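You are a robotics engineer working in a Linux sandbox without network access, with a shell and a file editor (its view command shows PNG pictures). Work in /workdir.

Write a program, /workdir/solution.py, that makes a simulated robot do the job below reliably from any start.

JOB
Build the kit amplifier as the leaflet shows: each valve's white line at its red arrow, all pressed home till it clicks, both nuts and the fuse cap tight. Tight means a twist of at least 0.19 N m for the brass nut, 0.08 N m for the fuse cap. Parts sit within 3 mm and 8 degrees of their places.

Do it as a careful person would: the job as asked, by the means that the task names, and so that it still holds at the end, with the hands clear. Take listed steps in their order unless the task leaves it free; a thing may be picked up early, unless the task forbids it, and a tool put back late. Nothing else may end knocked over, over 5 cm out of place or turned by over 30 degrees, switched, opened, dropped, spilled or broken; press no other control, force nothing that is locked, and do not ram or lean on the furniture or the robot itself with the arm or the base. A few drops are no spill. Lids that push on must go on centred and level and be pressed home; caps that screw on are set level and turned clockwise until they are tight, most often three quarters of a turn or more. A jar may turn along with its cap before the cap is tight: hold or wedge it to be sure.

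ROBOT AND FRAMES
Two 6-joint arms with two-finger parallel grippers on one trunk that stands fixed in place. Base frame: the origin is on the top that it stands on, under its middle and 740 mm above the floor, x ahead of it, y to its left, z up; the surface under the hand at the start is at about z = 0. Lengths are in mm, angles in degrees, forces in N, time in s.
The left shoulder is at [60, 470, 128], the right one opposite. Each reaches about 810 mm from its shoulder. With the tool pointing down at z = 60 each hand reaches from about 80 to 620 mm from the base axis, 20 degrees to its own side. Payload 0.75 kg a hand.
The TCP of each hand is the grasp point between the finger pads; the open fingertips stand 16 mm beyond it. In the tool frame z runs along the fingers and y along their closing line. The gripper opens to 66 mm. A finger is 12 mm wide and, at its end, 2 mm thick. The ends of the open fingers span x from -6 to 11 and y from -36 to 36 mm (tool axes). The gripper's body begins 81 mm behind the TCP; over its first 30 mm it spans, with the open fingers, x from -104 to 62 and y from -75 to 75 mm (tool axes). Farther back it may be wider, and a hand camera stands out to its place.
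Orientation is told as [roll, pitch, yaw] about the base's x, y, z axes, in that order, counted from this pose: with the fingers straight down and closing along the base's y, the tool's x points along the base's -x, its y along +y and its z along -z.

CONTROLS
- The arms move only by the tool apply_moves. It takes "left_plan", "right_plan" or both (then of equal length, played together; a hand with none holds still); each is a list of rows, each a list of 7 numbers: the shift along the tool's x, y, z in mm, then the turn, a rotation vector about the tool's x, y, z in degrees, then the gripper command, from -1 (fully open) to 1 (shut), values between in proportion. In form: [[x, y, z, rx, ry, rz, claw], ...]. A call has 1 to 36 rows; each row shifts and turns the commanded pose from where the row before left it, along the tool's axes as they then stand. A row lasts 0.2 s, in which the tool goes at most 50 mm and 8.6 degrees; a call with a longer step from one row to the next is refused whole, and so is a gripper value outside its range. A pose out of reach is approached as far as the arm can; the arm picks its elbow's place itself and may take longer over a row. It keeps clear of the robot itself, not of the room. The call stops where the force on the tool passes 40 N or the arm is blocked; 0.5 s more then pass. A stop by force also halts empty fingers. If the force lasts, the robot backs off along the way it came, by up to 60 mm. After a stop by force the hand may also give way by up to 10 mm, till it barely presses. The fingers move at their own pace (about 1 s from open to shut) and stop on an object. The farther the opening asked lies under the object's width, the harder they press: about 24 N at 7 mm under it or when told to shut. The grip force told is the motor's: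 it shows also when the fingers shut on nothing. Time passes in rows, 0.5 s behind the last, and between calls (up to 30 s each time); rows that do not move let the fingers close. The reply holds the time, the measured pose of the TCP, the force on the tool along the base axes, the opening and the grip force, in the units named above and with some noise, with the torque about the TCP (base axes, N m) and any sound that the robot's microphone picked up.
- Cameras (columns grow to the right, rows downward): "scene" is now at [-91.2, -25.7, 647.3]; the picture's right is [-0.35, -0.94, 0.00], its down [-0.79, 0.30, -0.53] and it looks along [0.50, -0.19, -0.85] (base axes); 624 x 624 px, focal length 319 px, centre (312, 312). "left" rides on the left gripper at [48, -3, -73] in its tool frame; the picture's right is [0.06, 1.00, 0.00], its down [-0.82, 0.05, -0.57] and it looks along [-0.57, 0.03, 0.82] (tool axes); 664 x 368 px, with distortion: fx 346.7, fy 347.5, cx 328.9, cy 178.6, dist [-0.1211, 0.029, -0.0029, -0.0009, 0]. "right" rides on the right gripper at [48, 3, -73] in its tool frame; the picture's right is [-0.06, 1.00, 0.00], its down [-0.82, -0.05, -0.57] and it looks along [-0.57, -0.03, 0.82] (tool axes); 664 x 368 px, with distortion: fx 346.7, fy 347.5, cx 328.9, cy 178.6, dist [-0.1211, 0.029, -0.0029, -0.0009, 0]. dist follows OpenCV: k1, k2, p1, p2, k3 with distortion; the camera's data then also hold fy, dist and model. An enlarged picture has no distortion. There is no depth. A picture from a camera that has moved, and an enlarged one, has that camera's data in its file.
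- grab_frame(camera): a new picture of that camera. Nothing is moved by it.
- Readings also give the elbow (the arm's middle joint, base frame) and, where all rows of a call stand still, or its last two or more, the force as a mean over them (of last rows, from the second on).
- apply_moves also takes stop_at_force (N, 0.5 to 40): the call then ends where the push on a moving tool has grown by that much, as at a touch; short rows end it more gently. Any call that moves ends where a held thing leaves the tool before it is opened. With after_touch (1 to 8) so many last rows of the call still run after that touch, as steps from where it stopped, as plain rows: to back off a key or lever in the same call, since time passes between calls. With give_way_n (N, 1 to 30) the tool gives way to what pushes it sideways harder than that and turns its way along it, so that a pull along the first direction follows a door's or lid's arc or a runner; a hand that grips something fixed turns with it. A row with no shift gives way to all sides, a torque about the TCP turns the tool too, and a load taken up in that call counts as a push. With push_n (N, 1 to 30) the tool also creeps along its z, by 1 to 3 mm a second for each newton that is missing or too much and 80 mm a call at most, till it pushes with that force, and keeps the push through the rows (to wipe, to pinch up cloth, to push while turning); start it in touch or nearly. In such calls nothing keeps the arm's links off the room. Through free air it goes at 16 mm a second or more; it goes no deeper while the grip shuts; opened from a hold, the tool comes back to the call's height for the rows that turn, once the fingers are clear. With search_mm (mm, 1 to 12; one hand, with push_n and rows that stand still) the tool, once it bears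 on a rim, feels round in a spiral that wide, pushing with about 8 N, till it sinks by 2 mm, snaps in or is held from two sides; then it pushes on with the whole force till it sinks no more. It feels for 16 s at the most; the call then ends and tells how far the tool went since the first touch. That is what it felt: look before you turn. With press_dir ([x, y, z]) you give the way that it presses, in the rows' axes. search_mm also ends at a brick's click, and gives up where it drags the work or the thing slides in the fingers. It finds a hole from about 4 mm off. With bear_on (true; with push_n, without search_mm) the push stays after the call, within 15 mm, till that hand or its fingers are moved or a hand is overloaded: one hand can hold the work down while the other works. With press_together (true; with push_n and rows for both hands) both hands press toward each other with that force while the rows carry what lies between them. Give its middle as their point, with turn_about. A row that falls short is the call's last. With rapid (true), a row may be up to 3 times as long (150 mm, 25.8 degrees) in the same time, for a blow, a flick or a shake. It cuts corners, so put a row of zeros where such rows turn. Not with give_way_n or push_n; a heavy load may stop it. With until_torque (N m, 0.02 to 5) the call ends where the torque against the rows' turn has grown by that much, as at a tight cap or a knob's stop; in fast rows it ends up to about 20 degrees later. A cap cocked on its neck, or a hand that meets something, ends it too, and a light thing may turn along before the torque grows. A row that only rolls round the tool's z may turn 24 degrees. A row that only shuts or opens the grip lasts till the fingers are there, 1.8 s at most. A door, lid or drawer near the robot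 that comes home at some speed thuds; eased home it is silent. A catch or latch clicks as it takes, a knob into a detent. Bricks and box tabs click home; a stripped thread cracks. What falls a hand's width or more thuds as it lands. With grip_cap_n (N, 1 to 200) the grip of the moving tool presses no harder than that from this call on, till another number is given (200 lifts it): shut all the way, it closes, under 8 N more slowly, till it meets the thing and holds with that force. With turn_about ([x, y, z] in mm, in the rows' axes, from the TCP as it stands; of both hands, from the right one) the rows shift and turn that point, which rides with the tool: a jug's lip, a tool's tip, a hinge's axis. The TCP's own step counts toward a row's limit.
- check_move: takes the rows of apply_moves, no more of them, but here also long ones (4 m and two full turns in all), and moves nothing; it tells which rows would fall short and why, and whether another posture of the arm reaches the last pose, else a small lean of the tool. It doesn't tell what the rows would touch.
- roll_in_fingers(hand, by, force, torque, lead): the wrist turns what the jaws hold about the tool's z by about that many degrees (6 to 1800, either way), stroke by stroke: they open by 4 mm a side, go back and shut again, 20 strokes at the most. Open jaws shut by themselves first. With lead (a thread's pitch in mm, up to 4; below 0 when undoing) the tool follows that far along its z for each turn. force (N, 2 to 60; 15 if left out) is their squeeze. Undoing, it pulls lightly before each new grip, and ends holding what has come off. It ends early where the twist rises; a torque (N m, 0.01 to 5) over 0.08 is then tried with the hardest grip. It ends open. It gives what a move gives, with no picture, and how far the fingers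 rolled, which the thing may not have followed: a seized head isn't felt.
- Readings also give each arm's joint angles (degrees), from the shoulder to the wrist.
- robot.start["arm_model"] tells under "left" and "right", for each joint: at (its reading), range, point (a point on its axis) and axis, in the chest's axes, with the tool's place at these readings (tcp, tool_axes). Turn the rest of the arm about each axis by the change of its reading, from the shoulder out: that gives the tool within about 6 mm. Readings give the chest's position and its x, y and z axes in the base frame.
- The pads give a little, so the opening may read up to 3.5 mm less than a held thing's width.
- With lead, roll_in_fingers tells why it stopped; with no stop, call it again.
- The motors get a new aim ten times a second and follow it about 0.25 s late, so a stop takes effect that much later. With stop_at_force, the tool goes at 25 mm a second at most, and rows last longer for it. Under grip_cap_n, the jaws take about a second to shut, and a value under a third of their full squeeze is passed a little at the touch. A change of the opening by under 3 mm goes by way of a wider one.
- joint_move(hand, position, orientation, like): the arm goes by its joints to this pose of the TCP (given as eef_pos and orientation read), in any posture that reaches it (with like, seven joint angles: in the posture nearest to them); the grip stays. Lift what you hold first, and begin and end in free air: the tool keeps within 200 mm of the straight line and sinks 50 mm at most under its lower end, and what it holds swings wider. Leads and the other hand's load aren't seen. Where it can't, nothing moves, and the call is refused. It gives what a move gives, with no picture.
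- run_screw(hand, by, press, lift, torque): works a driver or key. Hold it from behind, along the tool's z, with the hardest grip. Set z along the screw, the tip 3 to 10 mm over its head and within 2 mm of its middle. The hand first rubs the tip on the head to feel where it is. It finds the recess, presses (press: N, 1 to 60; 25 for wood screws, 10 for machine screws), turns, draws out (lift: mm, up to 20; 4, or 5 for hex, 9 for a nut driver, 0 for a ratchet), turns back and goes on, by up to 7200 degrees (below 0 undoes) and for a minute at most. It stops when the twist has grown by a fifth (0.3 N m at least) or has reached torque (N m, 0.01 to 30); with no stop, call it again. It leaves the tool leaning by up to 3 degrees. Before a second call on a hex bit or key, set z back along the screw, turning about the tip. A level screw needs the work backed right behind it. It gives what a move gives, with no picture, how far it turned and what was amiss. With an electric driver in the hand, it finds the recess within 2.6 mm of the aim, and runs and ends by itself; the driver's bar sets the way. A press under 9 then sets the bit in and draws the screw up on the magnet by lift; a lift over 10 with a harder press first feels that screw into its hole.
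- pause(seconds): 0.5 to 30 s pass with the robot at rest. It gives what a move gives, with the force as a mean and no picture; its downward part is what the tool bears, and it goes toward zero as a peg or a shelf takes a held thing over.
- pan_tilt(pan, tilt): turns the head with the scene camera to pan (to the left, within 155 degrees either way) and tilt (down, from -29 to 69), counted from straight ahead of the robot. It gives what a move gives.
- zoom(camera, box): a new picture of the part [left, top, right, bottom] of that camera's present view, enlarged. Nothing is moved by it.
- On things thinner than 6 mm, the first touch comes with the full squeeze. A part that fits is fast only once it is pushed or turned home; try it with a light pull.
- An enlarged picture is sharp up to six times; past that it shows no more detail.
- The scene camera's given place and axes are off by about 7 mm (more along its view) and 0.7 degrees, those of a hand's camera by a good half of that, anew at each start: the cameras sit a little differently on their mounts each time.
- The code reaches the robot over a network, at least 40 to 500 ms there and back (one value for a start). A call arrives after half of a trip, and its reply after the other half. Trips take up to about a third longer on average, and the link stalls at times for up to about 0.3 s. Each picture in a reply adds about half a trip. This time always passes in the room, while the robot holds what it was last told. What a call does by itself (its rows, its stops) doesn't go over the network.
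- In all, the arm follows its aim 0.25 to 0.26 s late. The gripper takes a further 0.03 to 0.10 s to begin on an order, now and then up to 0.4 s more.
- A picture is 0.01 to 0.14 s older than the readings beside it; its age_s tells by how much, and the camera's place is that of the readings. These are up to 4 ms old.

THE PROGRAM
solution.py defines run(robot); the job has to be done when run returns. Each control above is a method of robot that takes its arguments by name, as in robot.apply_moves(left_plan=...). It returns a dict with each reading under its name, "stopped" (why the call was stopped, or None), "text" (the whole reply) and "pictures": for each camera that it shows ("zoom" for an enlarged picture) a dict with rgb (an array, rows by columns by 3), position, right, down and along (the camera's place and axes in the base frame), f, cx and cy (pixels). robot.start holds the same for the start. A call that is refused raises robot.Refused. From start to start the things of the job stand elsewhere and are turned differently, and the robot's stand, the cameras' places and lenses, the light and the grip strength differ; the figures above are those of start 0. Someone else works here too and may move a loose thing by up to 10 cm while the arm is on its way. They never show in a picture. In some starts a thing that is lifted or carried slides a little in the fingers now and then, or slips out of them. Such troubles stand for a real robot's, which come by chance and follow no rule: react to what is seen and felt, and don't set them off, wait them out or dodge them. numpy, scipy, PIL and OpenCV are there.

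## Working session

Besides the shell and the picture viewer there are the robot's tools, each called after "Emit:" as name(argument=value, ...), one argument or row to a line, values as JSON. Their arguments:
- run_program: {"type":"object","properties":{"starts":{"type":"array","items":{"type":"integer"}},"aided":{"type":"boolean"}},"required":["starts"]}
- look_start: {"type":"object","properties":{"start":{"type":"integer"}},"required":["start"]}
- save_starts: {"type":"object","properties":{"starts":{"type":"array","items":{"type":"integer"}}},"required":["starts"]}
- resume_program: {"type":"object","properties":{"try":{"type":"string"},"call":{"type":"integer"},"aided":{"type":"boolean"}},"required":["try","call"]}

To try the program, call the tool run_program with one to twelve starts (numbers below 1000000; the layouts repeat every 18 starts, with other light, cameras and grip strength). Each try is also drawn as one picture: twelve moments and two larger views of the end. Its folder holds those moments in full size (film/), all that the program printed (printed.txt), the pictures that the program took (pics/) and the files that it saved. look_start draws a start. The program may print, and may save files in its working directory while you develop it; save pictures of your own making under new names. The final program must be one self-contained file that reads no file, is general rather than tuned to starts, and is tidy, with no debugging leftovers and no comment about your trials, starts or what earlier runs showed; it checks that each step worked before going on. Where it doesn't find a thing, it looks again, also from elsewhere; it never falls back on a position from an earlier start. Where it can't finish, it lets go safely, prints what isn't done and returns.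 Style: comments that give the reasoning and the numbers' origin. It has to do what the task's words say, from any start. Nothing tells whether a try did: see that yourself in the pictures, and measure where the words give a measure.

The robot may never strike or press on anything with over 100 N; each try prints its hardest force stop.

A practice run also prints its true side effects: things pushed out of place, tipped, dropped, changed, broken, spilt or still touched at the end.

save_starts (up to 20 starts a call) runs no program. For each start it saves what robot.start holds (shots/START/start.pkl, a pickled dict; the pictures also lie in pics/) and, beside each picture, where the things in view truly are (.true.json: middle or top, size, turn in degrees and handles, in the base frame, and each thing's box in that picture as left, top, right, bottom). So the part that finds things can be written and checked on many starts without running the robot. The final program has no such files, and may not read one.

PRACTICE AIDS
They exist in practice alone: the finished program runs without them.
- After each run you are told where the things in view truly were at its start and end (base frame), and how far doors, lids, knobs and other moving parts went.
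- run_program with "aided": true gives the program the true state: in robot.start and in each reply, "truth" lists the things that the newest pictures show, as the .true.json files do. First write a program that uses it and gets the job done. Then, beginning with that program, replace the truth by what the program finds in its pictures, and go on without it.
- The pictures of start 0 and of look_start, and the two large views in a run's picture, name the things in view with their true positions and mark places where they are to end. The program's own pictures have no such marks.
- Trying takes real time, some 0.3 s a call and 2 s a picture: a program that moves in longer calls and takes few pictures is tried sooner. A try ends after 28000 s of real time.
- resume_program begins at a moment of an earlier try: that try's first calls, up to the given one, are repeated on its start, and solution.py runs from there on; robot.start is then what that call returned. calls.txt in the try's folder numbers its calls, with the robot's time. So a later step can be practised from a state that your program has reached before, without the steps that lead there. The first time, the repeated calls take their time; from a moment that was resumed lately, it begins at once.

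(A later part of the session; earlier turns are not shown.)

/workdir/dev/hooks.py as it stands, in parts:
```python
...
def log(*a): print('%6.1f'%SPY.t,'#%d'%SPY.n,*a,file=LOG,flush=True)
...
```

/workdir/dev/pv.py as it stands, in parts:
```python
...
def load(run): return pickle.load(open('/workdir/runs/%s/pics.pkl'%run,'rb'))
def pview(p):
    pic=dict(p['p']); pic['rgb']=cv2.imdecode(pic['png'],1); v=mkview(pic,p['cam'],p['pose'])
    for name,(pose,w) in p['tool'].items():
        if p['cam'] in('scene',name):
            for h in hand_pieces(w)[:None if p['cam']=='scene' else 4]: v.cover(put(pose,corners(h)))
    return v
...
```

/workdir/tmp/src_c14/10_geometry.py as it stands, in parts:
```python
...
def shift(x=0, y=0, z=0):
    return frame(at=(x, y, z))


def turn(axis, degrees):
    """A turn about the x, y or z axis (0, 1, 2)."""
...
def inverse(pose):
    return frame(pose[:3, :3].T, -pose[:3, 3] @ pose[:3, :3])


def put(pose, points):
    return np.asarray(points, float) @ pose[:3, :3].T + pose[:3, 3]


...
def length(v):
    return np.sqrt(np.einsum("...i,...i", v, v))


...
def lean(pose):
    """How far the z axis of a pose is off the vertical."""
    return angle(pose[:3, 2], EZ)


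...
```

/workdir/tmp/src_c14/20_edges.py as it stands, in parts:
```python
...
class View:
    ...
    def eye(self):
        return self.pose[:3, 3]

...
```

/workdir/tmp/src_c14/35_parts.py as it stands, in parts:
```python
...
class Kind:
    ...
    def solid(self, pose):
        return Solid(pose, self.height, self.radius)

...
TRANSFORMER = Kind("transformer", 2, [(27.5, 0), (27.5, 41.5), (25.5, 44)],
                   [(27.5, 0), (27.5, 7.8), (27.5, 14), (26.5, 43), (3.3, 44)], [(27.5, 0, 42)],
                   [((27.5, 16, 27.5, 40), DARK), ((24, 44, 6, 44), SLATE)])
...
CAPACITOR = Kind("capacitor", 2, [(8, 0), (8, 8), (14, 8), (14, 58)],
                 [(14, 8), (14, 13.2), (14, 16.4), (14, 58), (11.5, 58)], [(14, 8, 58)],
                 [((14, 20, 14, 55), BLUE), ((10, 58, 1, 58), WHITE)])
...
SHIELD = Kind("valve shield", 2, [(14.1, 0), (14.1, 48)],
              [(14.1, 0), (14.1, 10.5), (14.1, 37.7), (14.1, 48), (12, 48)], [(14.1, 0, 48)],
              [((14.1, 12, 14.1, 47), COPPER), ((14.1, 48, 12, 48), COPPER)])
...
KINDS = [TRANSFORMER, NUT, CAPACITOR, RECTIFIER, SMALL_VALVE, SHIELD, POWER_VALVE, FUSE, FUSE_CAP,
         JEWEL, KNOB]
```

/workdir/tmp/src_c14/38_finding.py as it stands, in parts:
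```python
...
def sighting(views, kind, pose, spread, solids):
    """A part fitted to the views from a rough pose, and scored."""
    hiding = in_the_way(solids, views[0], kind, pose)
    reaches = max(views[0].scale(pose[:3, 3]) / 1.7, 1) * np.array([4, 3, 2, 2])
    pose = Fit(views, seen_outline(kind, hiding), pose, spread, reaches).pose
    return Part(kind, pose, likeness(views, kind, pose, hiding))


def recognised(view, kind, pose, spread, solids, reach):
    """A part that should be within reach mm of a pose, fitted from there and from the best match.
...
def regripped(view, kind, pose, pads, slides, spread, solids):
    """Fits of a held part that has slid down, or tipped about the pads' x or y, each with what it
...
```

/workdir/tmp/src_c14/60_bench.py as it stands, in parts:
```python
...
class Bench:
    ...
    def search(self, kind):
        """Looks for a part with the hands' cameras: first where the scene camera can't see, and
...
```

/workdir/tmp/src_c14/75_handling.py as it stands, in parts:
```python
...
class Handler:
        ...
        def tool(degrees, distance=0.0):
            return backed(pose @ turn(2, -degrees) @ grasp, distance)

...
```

```bash
cd /workdir && cat tmp/h2.py; echo ------; cat tmp/h3.py; echo -----; cat tmp/j1.py; echo ----; cat dev/sl.sh; sed -n 1,200p runs/026_start146/log.txt | grep -n -A42 "PICK transformer" | cut -c1-190 | sed -n 1,75p
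```

```text
import sys,json,time; sys.path[:0]=['/workdir/dev']
from pv import *
from PIL import Image
d=json.load(open('/workdir/runs/025_start143/pics/069_left.json')); d['rgb']=np.array(Image.open('/workdir/runs/025_start143/pics/069_left.png').convert('RGB'))
v=View(d,'left')
mount=frame(np.array([[0.06,1,0],[-0.82,0.05,-0.57],[-0.57,0.03,0.82]]).T,(48,-3,-73)); u,_,w=np.linalg.svd(mount[:3,:3]); mount[:3,:3]=u@w
tool=v.pose@inverse(mount)
for h in hand_pieces(55)[:4]: v.cover(put(tool,corners(h)))
hold=inverse(shift(z=28)@TOOL_DOWN@shift(0,0,-6)); held=tool@hold; pads=tool@shift(z=10)
class A: pass
h=Handler(None,A()); h.arm.hold=hold; spread=h.hold_spread(0); kind=TRANSFORMER; hold=inverse(pads)@held
T=time.time()
R=[(recognised(v,kind,pads@turn(1,s)@shift(z=z)@hold,spread,[],5),s,z) for s in range(-78,79,12) for z in (0,10,20)]
print(time.time()-T)
for p,s,z in sorted(R,key=lambda r:-r[0].score)[:6]: print('%.2f'%p.score,s,z,p.centre-put(held,kind.middle),lean(p.pose))
# cap
P=load('025_start126')
p=[p for p in P if p['n']==905][-1]; v=pview(p); T=time.time(); o=perched(v,FUSE_CAP,p['guess'],[]); print(time.time()-T,o.score,lean(o.pose),o.pose[:3,3]-p['guess'][:3,3],o.centre-put(p['guess'],FUSE_CAP.middle),[ (t['centre'],t.get('tilt'),t.get('foot_top_z')) for t in p['truth'] if t['name']=='fuse cap'], o.centre)
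------
import sys,glob,time; sys.path[:0]=['/workdir/dev']
from pv import *
np.set_printoptions(precision=1,suppress=True,linewidth=200)
TN={TRANSFORMER:'output transformer',CAPACITOR:'plug-in capacitor'}
n=0; low={}
for f in sorted(glob.glob('/workdir/runs/%s_*/pics.pkl'%sys.argv[1]))[int(sys.argv[2])::2]:
    run=f.split('/')[-2]; W=np.eye(4)
    for p in load(run):
        c=[t for t in p['truth'] if 'chassis' in t['name']]
        if c: W=p['chassis']@inverse(shift(*c[0]['centre'][:2])@turn(2,c[0]['yaw']))
        if p['tag']!='check_hold' or 'seen' not in p: continue
        kind=KINDS[p['kind']]
        if kind is FUSE: continue
        v=pview(p); held=p['guess']; tool=p['tool'][p['cam']][0]; pads=tool@shift(z=10); spread=p['spread']
        solids=[KINDS[k].solid(q) for k,q,m in p['parts'] if m]
        shifted=recognised(v,kind,held,spread,solids,7); un=sighting([v],kind,held,spread,solids)
        base=[(un,0),(shifted,0.03*length(shifted.centre-un.centre))]
        res=[max(base+regripped(v,kind,held,pads,sl,spread,solids),key=lambda f:f[0].score-f[1])[0] for sl in (range(-3,19,3),range(-15,19,3))]
        T=[put(W,t['centre']) for t in p['truth'] if t['name']==TN.get(kind,kind.name)]
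        t=min(T,key=lambda t:length(t-un.centre),default=None); n+=1
        low.setdefault(kind.name,[]).append(res[0].score)
        if t is None: continue
        e=[length(r.centre-t) for r in res]
        if length(res[0].centre-res[1].centre)>2 or kind is FUSE_CAP and length(res[0].centre-un.centre)>2 or (res[0].score<0.44 and kind not in BASES): print(run[4:],p['n'],kind.name,'un %.2f %.1f'%(un.score,length(un.centre-t)),'old %.2f %.1f new %.2f %.1f'%(res[0].score,e[0],res[1].score,e[1]),flush=True)
print(n,{k:np.percentile(v,[0,10,50]).round(2).tolist() for k,v in low.items()})
-----
import sys,glob; sys.path[:0]=['/workdir/dev']
from pv import *
np.set_printoptions(precision=2,suppress=True,linewidth=200)
f='/workdir/tmp/jewel.pkl'
if not os.path.exists(f):
    S=[]
    for g in sorted(glob.glob('/workdir/runs/02[3456]_*/pics.pkl')):
        for p in load(g.split('/')[-2]):
            if 'seen' in p and KINDS[p['kind']] in (JEWEL,KNOB): p['run']=g.split('/')[-2]; S.append(p)
    pickle.dump(S,open(f,'wb'))
S=pickle.load(open(f,'rb'))
def parts(v,k,pose):
    e=agreement(v,moved(pose,seen_outline(k)(v,pose))); out=[e.mean(),len(e)]
    for points,colour in k.painted(put(inverse(pose),v.eye)):
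        px=v.project(put(pose,points)); px=px[v.shows(px)]
        if len(px)>3:
            r,g,b=np.log(v.sample(px,v.rgb)+6.).T; t=np.stack([r-g,b-g,(r+g+b)/3],1)
            off=abs(t-np.clip(t,*np.transpose(colour)))@(1.5,1.5,.4); out+=[np.percentile(off,40),np.median(t,0)]
    return out
if __name__=='__main__':
  for k in (JEWEL,KNOB):
    L=sorted([p for p in S if KINDS[p['kind']] is k],key=lambda p:p['score'])
    print(k.name,len(L))
    for p in L[:9]: print(p['run'][9:],p['n'],p['tag'],'%.2f'%p['score'],*[np.round(x,2) for x in parts(pview(p),k,p['seen'])])
----
#!/bin/bash
# sl.sh RUN FROM TO : log lines by call number
awk -v a=$2 -v b=$3 '{n=substr($2,2)+0} n>=a && n<=b' /workdir/runs/$1/log.txt | grep -vE "chassis (left|right|scene) sup 0.[5-9]" | sed -E 's/ +/ /g; s/moved\(tool\)/mv/; s/true-mine/tm/; s/^ ?[0-9.]+ //; s/\[apply_moves\] //; s/the (left|right) tool went since the first touch/went/; s/stopped in row [0-9]+ \((left|right) hand\)://' | cut -c1-${4:-150}
15:  76.0 #39 PICK transformer left at [112.6 208.   22. ] lean 0 tilt 0 open 66.0 score 0.89
16- 119.8 #41    look locate 0.79 moved(tool) [ 1.8  0.4 -0.1] turn 0.0 w 65.9 true-mine [-0.9  0.4 -0.1] yaw 153 tilt 0 z [0.0, 44.0]
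17- 131.1 #48 MOUNT transformer [-113.   58.]
18- 132.5 #49       [apply_moves] stopped in row 3 (left hand): the held thing left the tool
19- 132.5 #49 TROUBLE stopped in row 3 (left hand): the held thing left the tool; the commanded pose is now the measured one ['follow', 'travel', 'mount', 'deliver', 'advance']
20- 132.5 #49 RECOVER
21- 136.5 #52 SURVEY
22- 143.4 #55    chassis scene sup 0.88 hits 561 [ 0. -0.  0.  0.  0. -0.]  () 
23- 143.4 #63    missing [] racks 3 leaflets 2 fallen ['rectifier valve', 'small valve'] min score 0.50
24: 143.4 #63 PICK transformer left at [106.4 212.7  22. ] lean 0 tilt 0 open 66.0 score 0.89
25- 166.7 #65    look locate 0.77 moved(tool) [ 1.8  0.6 -0.1] turn 0.0 w 65.6 true-mine [-0.7  0.5 -0.1] yaw 137 tilt 0 z [0.0, 44.0]
26- 177.7 #72 MOUNT transformer [-113.   58.]
27- 181.9 #74    look check_hold 0.69 moved(tool) [ 0.4  0.8 -0.5] turn 0.6 w 53.1 true-mine [-0.4  1.  -0.3] yaw 138 tilt 1 z [117.0, 162.0]
28- 181.9 #74    hold [ 2.5  0.1 -2.3 -0.1 -0.9 -0. ] true-mine [-0.8 -0.9 -2.1] yaw 138 tilt 1 z [117.0, 162.0]
29- 181.9 #75    chassis left sup 0.89 hits 219 [-0.1  0.5  0.4 -0.1 -0.   0. ]  (False,) False
30- 191.5 #80      dip(5) -1.9 miss [ 0.1 -0.7] [-0.8 -1.3 56.1 -0.   0.2 -0.3] F [1.9, -1.7, -3.1] [0.13, 0.07, -0.07] w 52.9 
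31- 193.2 #81      nudge 2.6 [-1.  -0.8 50.5  0.7  0.1 -0.2] F [-3.5, 4.2, -6.7] [-0.02, -0.05, -0.02] w 52.6 
32- 197.2 #82      lower -2 [ 1.7 -0.4  1.8 -0.   0.1 -0.1] F [4.2, -3.1, 2.7] [0.34, 0.46, -0.09] w 52.0 
33- 199.1 #83      press 6  [ 1.6 -0.5  1.8 -0.   0.2 -0.1] F [1.93, -1.71, 4.23] [0.39, 0.56, -0.06] w 51.8 unsynced
34- 199.1 #83    inserted True [] tool lean 1
35- 203.3 #87    chassis left sup 0.89 hits 404 [-0.2  0.5  0.6 -0.1  0.   0.1]  () 
36- 203.3 #88    look confirm 0.74 moved(tool) [-0.1  0.3 -0.6] turn 0.7 w 66.0 true-mine [-0.2  0.3 -0.6] yaw -77 tilt 0 z [50.0, 94.0]
37- 203.3 #88    mounted true-mine [0. 0. 0.] yaw -77 tilt 0 z [50.0, 94.0] likeness 0.72
38: 203.3 #88 PICK transformer left at [375.9 277.8  22. ] lean 0 tilt 0 open 66.0 score 0.87
39- 208.7 #90    look locate 0.65 moved(tool) [ 0.2  0.2 -0. ] turn 0.0 w 66.0 true-mine [0.6 0.3 0.2] yaw -59 tilt 0 z [0.0, 44.0]
40- 222.5 #99 SET DOWN [135.  55.   0.]
41- 228.4 #101    look check_hold 0.72 moved(tool) [ 0.4 -0.  -1. ] turn 0.4 w 55.5 true-mine [-1.1 -0.1  1.7] yaw -59 tilt 0 z [14.0, 58.0]
42- 228.4 #101    hold [ 0.4  0.1 -1.   0.4  0.  -0. ] true-mine [-1.1 -0.1  1.7] yaw -59 tilt 0 z [14.0, 58.0]
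43- 233.5 #103      dip(2) -1.2 miss [-0.7 -0. ]  F [0.3, 0.6, -4.4] [0.09, 0.05, -0.04] w 55.5 
44: 237.2 #105 PICK transformer right at [134.3  56.1  22. ] lean 0 tilt 0 open 66.0 score 0.87
45- 250.8 #108    look locate 0.83 moved(tool) [ 1.6 -1.2 -0.1] turn 0.0 w 66.0 true-mine [0.1 0.1 0.1] yaw -59 tilt 0 z [0.0, 44.0]
46- 262.7 #115 MOUNT transformer [113.  58.]
47- 268.7 #117    look check_hold 0.22 moved(tool) [-8.6 -0.5  0.2] turn 0.4 w 52.1 true-mine [ -4.    4.4 -12.9] yaw -54 tilt 41 z [84.0, 165.0]
48- 268.7 #117    hold [ -0.6   2.1  -2.6   4.  -12.2   0.4] true-mine [ -5.4  10.4 -16. ] yaw -54 tilt 41 z [84.0, 165.0]
49- 268.7 #118    chassis right sup 0.77 hits 142 [ 0.   0.  -0.1  0.   0.  -0. ]  (False,) False
50- 285.0 #127      dip(9) -0.8 miss [ 1.5 -1.4] [-13.2  -3.1  57.2   0.7   1.   -1.6] F [0.9, 2.6, 6.5] [-0.07, 0.2, -0.05] w 51.5 
51- 286.9 #128      nudge 3.7 [-28.7  -6.4  49.3   1.6   2.2  -3.1] F [-0.4, -0.8, 1.4] [-0.02, 0.06, -0.01] w 51.5 
52- 291.1 #129      lower -2 [-26.4  -6.1  -9.1   0.5   1.5  -2.4] F [2.2, -2.8, -5.7] [0.07, 0.08, -0.03] w 51.5 
53- 293.0 #130      press 6  [-24.5  -8.4 -15.7  -0.5   0.9  -2.2] F [3.3, -0.55, -0.19] [-0.12, 0.51, -0.02] w 51.5 unsynced
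54- 294.9 #131      press 6  [-24.5  -8.4 -15.7  -0.5   1.   -2.2] F [2.99, -0.73, 4.92] [0.03, 0.39, -0.04] w 51.5 unsynced
55- 311.9 #132       [apply_moves] the right tool went since the first touch: [0.9, 4.7, 0.0]
56- 311.9 #132      press 8 {'search_mm': 5} [-20.6 -11.6 -15.5  -0.7   0.5  -0.2] F [1.24, -1.4, 6.26] [-0.16, 0.26, -0.26] w 51.5 unsynced
57- 311.9 #132    inserted False [] tool lean 13
58- 316.7 #133      lower 68  F [1.0, 1.1, -4.1] [0.11, -0.04, 0.0] w 51.5 unsynced
59- 317.7 #135    look check_hold 0.19 moved(tool) [6.7 2.7 1.9] turn 0.1 w 51.5 true-mine [ 5.3  3.5 20. ] yaw -135 tilt 174 z [135.0, 185.0]
60- 317.7 #137    chassis right sup 0.22 hits 30 [ 0.2 -0.6 -0.1  0.   0.   0. ] UNSOUND (False,) False
61- 317.7 #137    chassis right sup 0.23 hits 32 [ 0.3 -0.6 -0.1  0.   0.   0.1] UNSOUND (True,) False
62- 317.7 #137 TROUBLE the chassis is not where it was seen ['sight_chassis', 'mount', 'deliver', 'advance', 'build']
63- 317.7 #137 RECOVER
64- 326.8 #138 SET DOWN [ 495. -515.    0.]
65- 332.1 #140    look check_hold 0.17 moved(tool) [6.6 5.  2. ] turn 0.0 w 51.5 true-mine [ 9.5  1.3 15.1] yaw -135 tilt 174 z [18.0, 68.0]
66- 345.1 #146      dip(5) -4.3 miss [-0.5 -1.2]  F [-2.4, -0.2, -6.1] [0.09, -0.08, 0.0] w 51.5 
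67- 348.6 #148 SURVEY
68- 353.4 #151    chassis scene sup 0.88 hits 537 [ 0.1 -0.1 -0.2  0.   0.  -0. ]  () 
69- 353.4 #159    missing [] racks 3 leaflets 2 fallen ['rectifier valve', 'small valve'] min score 0.50
70: 353.4 #159 PICK transformer right at [ 491.7 -518.1   22. ] lean 0 tilt 0 open 66.0 score 0.87
71- 370.7 #161    look locate 0.45 moved(tool) [ 5.5 -0.6  0. ] turn 0.0 w 65.6 true-mine [ 1.6 -2.7  0. ] yaw -136 tilt 180 z [0.0, 44.0]
72- 382.0 #168 MOUNT transformer [113.  58.]
73- 386.9 #170    look check_hold 0.49 moved(tool) [-0.3 -0.  -0.2] turn 0.0 w 51.6 true-mine [ 2.2 -1.2  0.3] yaw -135 tilt 180 z [113.0, 157.0]
74- 386.9 #170    hold [ 1.7 -0.8  0.2  0.  -9.   0. ] true-mine [ 1.6 -1.7  0.7] yaw -135 tilt 180 z [113.0, 157.0]
75- 386.9 #171    chassis right sup 0.80 hits 118 [-0.2  0.2  0.1  0.  -0.   0.1]  (False,) False
76- 396.2 #176      dip(5) -0.5 miss [ 0.5 -0.6] [ 0.2  2.2 57.5  0.7 -0.3 -0.3] F [-4.7, -5.9, -5.2] [0.08, -0.05, -0.02] w 51.6 
77- 398.0 #177      nudge 4.0 [ 0.2  1.7 57.4  0.7 -0.3 -0.3] F [-4.1, -5.1, -1.3] [0.13, -0.09, -0.02] w 51.6 
78- 406.8 #183      dip(5) -0.3 miss [-0.6  0. ] [-0.9  0.4 57.7  0.1 -0.5 -0.2] F [1.8, 2.5, -0.4] [-0.12, 0.01, -0.03] w 51.6 
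79- 408.5 #184      nudge 4.2 [-0.9  0.4 57.7  0.2 -0.5 -0.2] F [1.4, 1.3, 1.3] [-0.07, 0.11, -0.06] w 51.6 
80- 419.2 #191      dip(6) -0.9 miss [-0.2 -0.4] [ 2.7 -0.2 57.1  0.4 -0.2 -0. ] F [-1.7, -1.2, -2.9] [0.09, -0.06, -0.02] w 51.6 
81- 421.0 #192      nudge 3.6 [ 2.9 -0.8 57.1  0.3 -0.3 -0. ] F [-2.6, -1.1, 0.7] [-0.05, 0.03, -0.07] w 51.6 
82- 433.1 #200      dip(7) -0.7 miss [-0.1  0. ] [ 1.5  1.7 57.3 -0.1 -0.4  0. ] F [-2.9, -2.2, -4.1] [-0.05, 0.0, -0.04] w 51.6 
83- 434.8 #201      nudge 3.8 [ 1.5  1.6 57.2 -0.  -0.4  0. ] F [-0.5, 0.0, 3.0] [-0.12, 0.13, -0.08] w 51.6 
84- 448.1 #210      dip(8) -0.5 miss [-0.2 -0.2] [ 0.5 -2.3 57.5 -0.1 -0.2  0.1] F [2.3, 3.1, 1.2] [-0.04, 0.13, -0.04] w 51.6 
85- 449.9 #211      nudge 4.0 [ 0.5 -2.7 57.5 -0.  -0.2  0.1] F [0.0, 1.1, 1.6] [-0.06, 0.15, -0.04] w 51.6 
86- 459.3 #217      dip(5) -0.0 miss [0.  0.2] [-3.4  0.1 58.   0.3 -0.3  0.1] F [-1.9, -3.0, -2.8] [0.11, -0.04, 0.03] w 51.6 
87- 461.1 #218      nudge 4.5 [-3.4  0.  58.   0.4 -0.3  0.1] F [0.2, -0.9, 2.4] [-0.04, 0.16, 0.05] w 51.6 
88- 473.0 #226      dip(7) -1.1 miss [-0.7  0.6] [ 4.2  0.1 56.9  0.4 -0.1  0.3] F [0.7, 0.7, -3.2] [-0.04, 0.11, 0.03] w 51.6 
89- 474.8 #227      nudge 3.4 [ 4.2  0.  56.8  0.5 -0.1  0.2] F [-2.3, -3.2, -1.0] [0.06, 0.01, 0.0] w 51.6 
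```

```bash
cd /workdir && cat dev/pv.py | head -40; grep -h "look check_hold" runs/02[56]_*/log.txt | wc -l; python3 - <<'E'
import glob,re,collections,numpy as np
S=collections.defaultdict(list)
for f in glob.glob('runs/02[3456]_*/log.txt'):
    kind=None
    for l in open(f):
        m=re.search(r'PICK (.*?) (left|right)',l)
        if m: kind=m.group(1)
        m=re.search(r'look (check_hold|confirm|locate) (-?[\d.]+)',l)
        if m: S[kind,m.group(1)].append(float(m.group(2)))
for k in sorted(S): print(k,len(S[k]),np.percentile(S[k],[0,2,5,10,25,50]).round(2))
E
```

```text
"""pv.py RUN n n n : montage of logged pictures with the fits drawn"""
import sys; sys.path[:0]=['/workdir/dev']
from data import *
def load(run): return pickle.load(open('/workdir/runs/%s/pics.pkl'%run,'rb'))
def pview(p):
    pic=dict(p['p']); pic['rgb']=cv2.imdecode(pic['png'],1); v=mkview(pic,p['cam'],p['pose'])
    for name,(pose,w) in p['tool'].items():
        if p['cam'] in('scene',name):
            for h in hand_pieces(w)[:None if p['cam']=='scene' else 4]: v.cover(put(pose,corners(h)))
    return v
def render(p,dots=True):
    v=pview(p); img=v.rgb.copy()
    if dots:
        cs,_=cv2.findContours(v.covered,cv2.RETR_LIST,cv2.CHAIN_APPROX_SIMPLE); cv2.drawContours(img,cs,-1,(0,120,255),1)
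        if 'seen' in p:
            k=KINDS[p['kind']]
            for pose,col in((p['guess'],(255,0,255)),(p['seen'],(0,255,0))):
                px,_=in_picture(v,moved(pose,k.outline(put(inverse(pose),v.eye))))
                for q in px[v.shows(px,0)]: cv2.circle(img,tuple(map(int,q.round())),1,col,-1)
        else: img=draw(v,moved(p['chassis'],chassis_outline(put(inverse(p['chassis']),v.eye))),img)
    cv2.putText(img,'%d %s'%(p['n'],p['tag']),(5,15),0,.5,(255,255,0),1); return img
if __name__=='__main__':
    P=load(sys.argv[1]); dots=not os.environ.get('RAW'); ims=[render([p for p in P if p['n']==int(n)][-1],dots) for n in sys.argv[2:]]
    mont(ims,'/workdir/tmp/v.png',min(len(ims),int(os.environ.get('COLS',2))),float(os.environ.get('SC',1)))
556
('brass nut', 'check_hold') 66 [0.42 0.46 0.5  0.56 0.6  0.65]
('brass nut', 'confirm') 58 [0.62 0.62 0.66 0.68 0.69 0.72]
('brass nut', 'locate') 66 [-0.29  0.56  0.57  0.61  0.64  0.68]
('capacitor', 'check_hold') 101 [0.33 0.48 0.62 0.66 0.7  0.73]
('capacitor', 'confirm') 77 [0.58 0.6  0.61 0.62 0.66 0.78]
('capacitor', 'locate') 98 [0.47 0.56 0.65 0.72 0.77 0.81]
('fuse', 'check_hold') 17 [0.08 0.11 0.14 0.18 0.22 0.36]
('fuse', 'confirm') 29 [0.22 0.34 0.44 0.45 0.49 0.53]
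('fuse', 'locate') 67 [-0.36 -0.35 -0.24 -0.12  0.45  0.59]
('fuse cap', 'check_hold') 25 [0.44 0.47 0.51 0.53 0.56 0.57]
('fuse cap', 'confirm') 25 [0.27 0.43 0.61 0.62 0.66 0.69]
('fuse cap', 'locate') 50 [0.21 0.22 0.23 0.25 0.29 0.48]
('lamp lens', 'check_hold') 34 [0.19 0.19 0.24 0.37 0.45 0.62]
('lamp lens', 'confirm') 23 [0.45 0.45 0.47 0.53 0.7  0.76]
('lamp lens', 'locate') 28 [0.32 0.49 0.64 0.67 0.71 0.72]
('pointer knob', 'check_hold') 57 [0.45 0.46 0.5  0.53 0.58 0.62]
('pointer knob', 'confirm') 45 [0.66 0.68 0.68 0.68 0.7  0.74]
('pointer knob', 'locate') 114 [0.48 0.67 0.68 0.7  0.74 0.76]
('power valve', 'check_hold') 150 [0.27 0.46 0.51 0.53 0.58 0.62]
('power valve', 'confirm') 54 [0.62 0.63 0.65 0.66 0.68 0.69]
('power valve', 'locate') 73 [0.5  0.54 0.6  0.61 0.64 0.66]
('rectifier valve', 'check_hold') 104 [0.35 0.37 0.46 0.51 0.59 0.65]
('rectifier valve', 'confirm') 28 [0.6  0.6  0.6  0.62 0.64 0.66]
('rectifier valve', 'locate') 51 [0.5  0.51 0.53 0.57 0.64 0.66]
('small valve', 'check_hold') 217 [0.39 0.46 0.52 0.54 0.58 0.62]
('small valve', 'confirm') 60 [0.47 0.49 0.56 0.59 0.63 0.65]
('small valve', 'locate') 101 [0.29 0.35 0.39 0.53 0.62 0.67]
('transformer', 'check_hold') 112 [0.17 0.23 0.36 0.41 0.47 0.7 ]
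('transformer', 'confirm') 59 [0.38 0.5  0.68 0.7  0.72 0.74]
('transformer', 'locate') 94 [-0.32 -0.27 -0.05  0.46  0.7   0.74]
('valve shield', 'check_hold') 69 [0.3  0.33 0.34 0.42 0.6  0.7 ]
('valve shield', 'confirm') 58 [0.33 0.35 0.46 0.5  0.66 0.76]
('valve shield', 'locate') 69 [-0.36 -0.31  0.3   0.62  0.73  0.75]
```

```bash
cd /workdir && cat > tmp/h4.py <<'E'
import sys,glob,time; sys.path[:0]=['/workdir/dev']
from pv import *
np.set_printoptions(precision=1,suppress=True,linewidth=200)
TN={TRANSFORMER:'output transformer',CAPACITOR:'plug-in capacitor'}
S=[]
for f in sorted(glob.glob('/workdir/runs/02[3456]_*/pics.pkl')):
    run=f.split('/')[-2]; W=np.eye(4); P=load(run)
    for i,p in enumerate(P):
        c=[t for t in p['truth'] if 'chassis' in t['name']]
        if c: W=p['chassis']@inverse(shift(*c[0]['centre'][:2])@turn(2,c[0]['yaw']))
        if 'seen' in p and KINDS[p['kind']] in (TRANSFORMER,SHIELD,CAPACITOR):
            p['run']=run; p['W']=W; p['next']=P[i+1] if i+1<len(P) and P[i+1]['cam']==p['cam'] and np.allclose(P[i+1]['tool'][p['cam']][0],p['tool'][p['cam']][0],atol=1) else None
            S.append(p)
pickle.dump(S,open('/workdir/tmp/tall.pkl','wb')); print(len(S))
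E
python3 tmp/h4.py; ls -la tmp/tall.pkl
cat > tmp/h5.py <<'E'
import sys,glob,time; sys.path[:0]=['/workdir/dev']
from pv import *
np.set_printoptions(precision=1,suppress=True,linewidth=200)
TN={TRANSFORMER:'output transformer',CAPACITOR:'plug-in capacitor'}
low={}
for p in pickle.load(open('/workdir/tmp/tall.pkl','rb'))[int(sys.argv[1])::2]:
    if p['tag']!='check_hold': continue
    kind=KINDS[p['kind']]; W=p['W']
    v=pview(p); held=p['guess']; tool=p['tool'][p['cam']][0]; pads=tool@shift(z=10); spread=p['spread']
    solids=[KINDS[k].solid(q) for k,q,m in p['parts'] if m]
    shifted=recognised(v,kind,held,spread,solids,7); un=sighting([v],kind,held,spread,solids)
    r=max([(un,0),(shifted,0.03*length(shifted.centre-un.centre))]+regripped(v,kind,held,pads,range(-3,19,3),spread,solids),key=lambda f:f[0].score-f[1])[0]
    T=[t for t in p['truth'] if t['name']==TN.get(kind,kind.name)]
    t=min(T,key=lambda t:length(put(W,t['centre'])-un.centre),default=None)
    if t is None: continue
    e=length(r.centre-put(W,t['centre']))
    low.setdefault(kind.name,[]).append((r.score,e))
    if r.score<0.58 or e>4: print(p['run'][4:],p['n'],kind.name,'un %.2f best %.2f err %.1f lean %.0f true %s next %s'%(un.score,r.score,e,lean(r.pose),t.get('tilt'),p['next'] is not None),flush=True)
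for k,v in low.items():
    v=np.array(v); print(k,len(v),np.percentile(v[v[:,1]<4,0],[0,5,10,50]).round(2).tolist())
E
(python3 tmp/h5.py 0 > tmp/o0.txt & python3 tmp/h5.py 1 > tmp/o1.txt; wait); cat tmp/o0.txt tmp/o1.txt | sort
```

```text
668
-rw-r--r-- 1 agent agent 26667968 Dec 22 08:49 tmp/tall.pkl
capacitor 45 [0.68, 0.7, 0.7, 0.73]
capacitor 51 [0.4, 0.64, 0.67, 0.75]
start126 684 valve shield un 0.31 best 0.73 err 5.5 lean 1 true 0 next True
start127 74 transformer un 0.29 best 0.57 err 4.2 lean 1 true 0 next True
start139 100 transformer un 0.60 best 0.74 err 4.8 lean 1 true 13 next False
start139 541 capacitor un 0.40 best 0.40 err 2.8 lean 90 true 90 next False
start139 97 transformer un 0.69 best 0.69 err 5.6 lean 89 true 80 next False
start146 117 transformer un 0.01 best 0.45 err 19.9 lean 13 true 41 next True
start146 135 transformer un 0.02 best 0.17 err 20.7 lean 7 true 174 next True
start146 140 transformer un 0.01 best 0.18 err 14.2 lean 12 true 174 next True
start146 289 transformer un 0.23 best 0.43 err 12.8 lean 3 true 177 next False
start146 350 transformer un 0.61 best 0.72 err 4.5 lean 4 true 172 next True
start146 360 transformer un 0.03 best 0.57 err 2.2 lean 2 true 179 next True
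start146 371 transformer un 0.60 best 0.72 err 5.6 lean 2 true 174 next True
start147 540 capacitor un 0.62 best 0.62 err 6.1 lean 92 true 91 next False
start149 743 valve shield un 0.39 best 0.39 err 0.9 lean 0 true 0 next True
start149 747 valve shield un 0.36 best 0.36 err 23.9 lean 1 true 53 next False
start155 549 capacitor un 0.73 best 0.79 err 4.4 lean 1 true 0 next False
start161 67 transformer un 0.05 best 0.70 err 5.7 lean 8 true 22 next True
start73 747 valve shield un 0.48 best 0.57 err 8.9 lean 0 true 20 next False
start74 745 valve shield un 0.38 best 0.57 err 6.3 lean 1 true 17 next False
start78 72 transformer un 0.58 best 0.80 err 4.7 lean 1 true 2 next False
start80 522 capacitor un 0.81 best 0.81 err 5.5 lean 1 true 2 next False
transformer 39 [0.57, 0.61, 0.68, 0.77]
transformer 40 [0.61, 0.69, 0.71, 0.76]
valve shield 30 [0.64, 0.67, 0.68, 0.72]
valve shield 37 [0.39, 0.6, 0.63, 0.71]
```

```bash
cd /workdir && dev/sl.sh 026_start149 700 790 190; python3 dev/pv.py 026_start149 743 744 747 748 2>&1 | tail -1
```

```text
#700 look check_hold 0.53 mv [0.2 0.9 0.5] turn 0.3 w 20.1 tm [1.1 1.3 0.4] yaw -103 tilt 90 z [23.0, 47.0]
#700 hold [ 0.2 0.7 0.5 -0.5 0.1 0. ] tm [1.1 1.3 0.4] yaw -103 tilt 90 z [23.0, 47.0]
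#700 line False
#700 SET DOWN [ 45. -185. 0.]
#703 look check_hold 0.54 mv [-0.8 -0.3 0.1] turn 0.3 w 20.1 tm [ 1.3 -1.7 1.4] yaw -81 tilt 2 z [17.0, 75.0]
#703 hold [-0.7 -0.1 0.1 0.5 -0.1 -0. ] tm [ 1.3 -1.7 1.4] yaw -81 tilt 2 z [17.0, 75.0]
#708 dip(5) -0.9 miss [0.4 0.4] F [2.5, -3.5, 0.9] [0.07, -0.05, 0.0] w 20.1 
#710 PICK small valve right at [ 46.5 -186. 28.5] lean 0 tilt 0 open 39.0 score 0.52
#712 look locate 0.67 mv [1.5 0.5 0. ] turn 0.0 w 38.5 tm [ 1.4 -2. 0.5] yaw -80 tilt 0 z [0.0, 57.0]
#719 look check_hold 0.60 mv [ 0.6 -0.1 -0.2] turn 0.8 w 19.8 tm [ 2.1 -0.7 -0.6] yaw -80 tilt 1 z [189.0, 246.0]
#719 hold [ 0.5 -0. 0.1 0.2 -0.4 0. ] tm [ 2.1 -0.5 -0.4] yaw -80 tilt 1 z [189.0, 246.0]
#720 look find_line 0.54 mv [-0.2 0.4 -0.4] turn 0.3 w 19.8 tm [ 1.7 -0.4 0.2] yaw -80 tilt 1 z [189.0, 246.0]
#720 contrast max 98 at 188 -> (np.float64(188.50495109503294), False)
#722 look find_line 0.53 mv [-0.3 0.2 -0.2] turn 0.3 w 19.8 tm [ 1.6 -0.4 0.1] yaw -80 tilt 0 z [191.0, 248.0]
#722 contrast max 96 at 189 -> (np.float64(189.08448067734844), True)
#722 line True
#722 MOUNT small valve [35. -8.]
#724 look check_hold 0.59 mv [0.6 0.1 0. ] turn 0.4 w 19.8 tm [ 0.9 1.3 -0.4] yaw 1 tilt 0 z [68.0, 126.0]
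#724 hold [ 0.7 0.2 0. 0.2 -0.3 -0. ] tm [ 0.9 1.3 -0.4] yaw 1 tilt 0 z [68.0, 126.0]
#728 dip(3) -4.6 miss [-0. -0.3] [-0.4 -0.5 2.6 -0.7 -0.2 0.3] F [4.2, 7.5, 1.1] [-0.04, 0.11, 0.01] w 19.8 
#729 heard: snap
#729 lower -2 [-0.5 -0.5 0.9 0.2 -0.1 0.2] F [1.3, 2.0, 4.3] [-0.11, -0.05, -0.07] w 19.8 
#729 inserted True ['snap', 'snap'] tool lean 1
#733 look confirm 0.65 mv [ 0.5 0.2 -0.2] turn 0.4 w 38.7 tm [-0. 0.7 0.8] yaw 1 tilt 0 z [51.0, 108.0]
#733 mounted tm [-0.4 0.3 1. ] yaw 1 tilt 0 z [51.0, 108.0] likeness 0.63
#733 PICK valve shield right at [ 42.3 -276.8 24. ] lean 0 tilt 12 open 46.0 score 0.87
#735 look locate 0.76 mv [ 1.3 0.5 -0.2] turn 0.0 w 45.7 tm [ 2.2 -2.5 0. ] yaw -87 tilt 0 z [0.0, 48.0]
#741 MOUNT valve shield [-35. -8.]
#743 look check_hold 0.35 mv [-0.3 0.1 0.3] turn 0.1 w 26.7 tm [-0.2 -0.9 0.1] yaw -88 tilt 0 z [119.0, 167.0]
#744 hold [ -3. -3.4 10.8 -0. -53.7 -0. ] tm [-20.8 2.5 1. ] yaw -101 tilt 0 z [119.0, 167.0]
#744 SWUNG
#744 SET DOWN [ 45. -185. 0.]
#747 look check_hold 0.42 mv [-0.6 4.8 -0.8] turn 0.1 w 26.7 tm [12.2 -9.7 17.7] yaw -102 tilt 53 z [33.0, 92.0]
#747 hold [ 1.2 1.6 -3. -4.2 0. -0. ] tm [ 11.2 -10.7 15. ] yaw -100 tilt 53 z [33.0, 92.0]
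#752 dip(5) -2.3 miss [-0.5 0.1] F [0.7, -2.0, -0.3] [-0.02, 0.08, -0.04] w 26.7 
#754 PICK valve shield right at [ 45.4 -186.6 24. ] lean 0 tilt 0 open 46.0 score 0.87
#756 look locate 0.21 mv [-2.8 7.6 -0. ] turn 0.0 w 45.7 tm [ 14.6 1.9 -10. ] yaw 42 tilt 90 z [-4.0, 33.0]
#757 TROUBLE the valve shield is not where it was seen ['locate', 'pick', 'deliver', 'advance', 'build']
#757 RECOVER
#757 SURVEY
#768 missing [] racks 3 leaflets 2 fallen ['power valve', 'valve shield'] min score 0.56
#768 PICK valve shield right at [ 199.2 -500.4 24. ] lean 0 tilt 12 open 46.0 score 0.88
#770 look locate 0.72 mv [2. 0.5 0.5] turn 0.0 w 45.7 tm [ 4.2 -0.3 -0.1] yaw -101 tilt 0 z [0.0, 48.0]
#776 MOUNT valve shield [35. -8.]
#778 look check_hold 0.74 mv [-0. 0.4 0.2] turn 0.8 w 26.9 tm [-0.2 -0.2 -1. ] yaw -102 tilt 1 z [113.0, 162.0]
#778 hold [ 0. 0.1 0.2 -0.8 -0.1 -0. ] tm [-0.2 -0.2 -1. ] yaw -102 tilt 1 z [113.0, 162.0]
#786 dip(7) -3.8 miss [-0.6 0.4] [ 0.4 -1.3 54.2 -0.2 0.1 -0.1] F [1.4, 0.3, 1.3] [-0.06, 0.03, -0.03] w 26.9 
#790 dip(4) -0.1 miss [-0.5 0.3] [ 0.2 0. 7.6 0.2 -0.2 -0.6] F [-0.3, -2.8, 0.7] [-0.1, -0.07, -0.02] w 26.9 
IndexError: list index out of range
```

```bash
cd /workdir && python3 dev/pv.py 026_start149 743 744 747 2>&1 | tail -1; grep -h "look check_hold 0.[23]" runs/02[3456]_*/log.txt -B3 | grep -A3 "MOUNT valve shield" | cut -c1-170 | grep look
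```

```text
1288.6 #743    look check_hold 0.34 moved(tool) [ 0.4 -0.4  0.2] turn 0.3 w 26.4 true-mine [-0.7  0.4 -1. ] yaw 42 tilt 0 z [117.0, 165.0]
1187.0 #741    look check_hold 0.35 moved(tool) [-1.2 -1.1  0. ] turn 0.1 w 26.3 true-mine [-0.3 -0.4  1.8] yaw 40 tilt 0 z [118.0, 167.0]
1239.2 #772    look check_hold 0.33 moved(tool) [-0.2 -0.7  0.3] turn 0.6 w 27.0 true-mine [-0.8 -0.2  0.8] yaw 150 tilt 0 z [119.0, 168.0]
1075.2 #668    look check_hold 0.30 moved(tool) [ 0.5 -0.6  0.7] turn 0.3 w 25.7 true-mine [-0.7  0.3  0.7] yaw -68 tilt 1 z [117.0, 165.0]
1211.9 #686    look check_hold 0.34 moved(tool) [-1.   0.2  0.4] turn 0.4 w 26.8 true-mine [0.5 0.5 0.3] yaw 7 tilt 1 z [121.0, 169.0]
1265.3 #743    look check_hold 0.35 moved(tool) [-0.3  0.1  0.3] turn 0.1 w 26.7 true-mine [-0.2 -0.9  0.1] yaw -88 tilt 0 z [119.0, 167.0]
```

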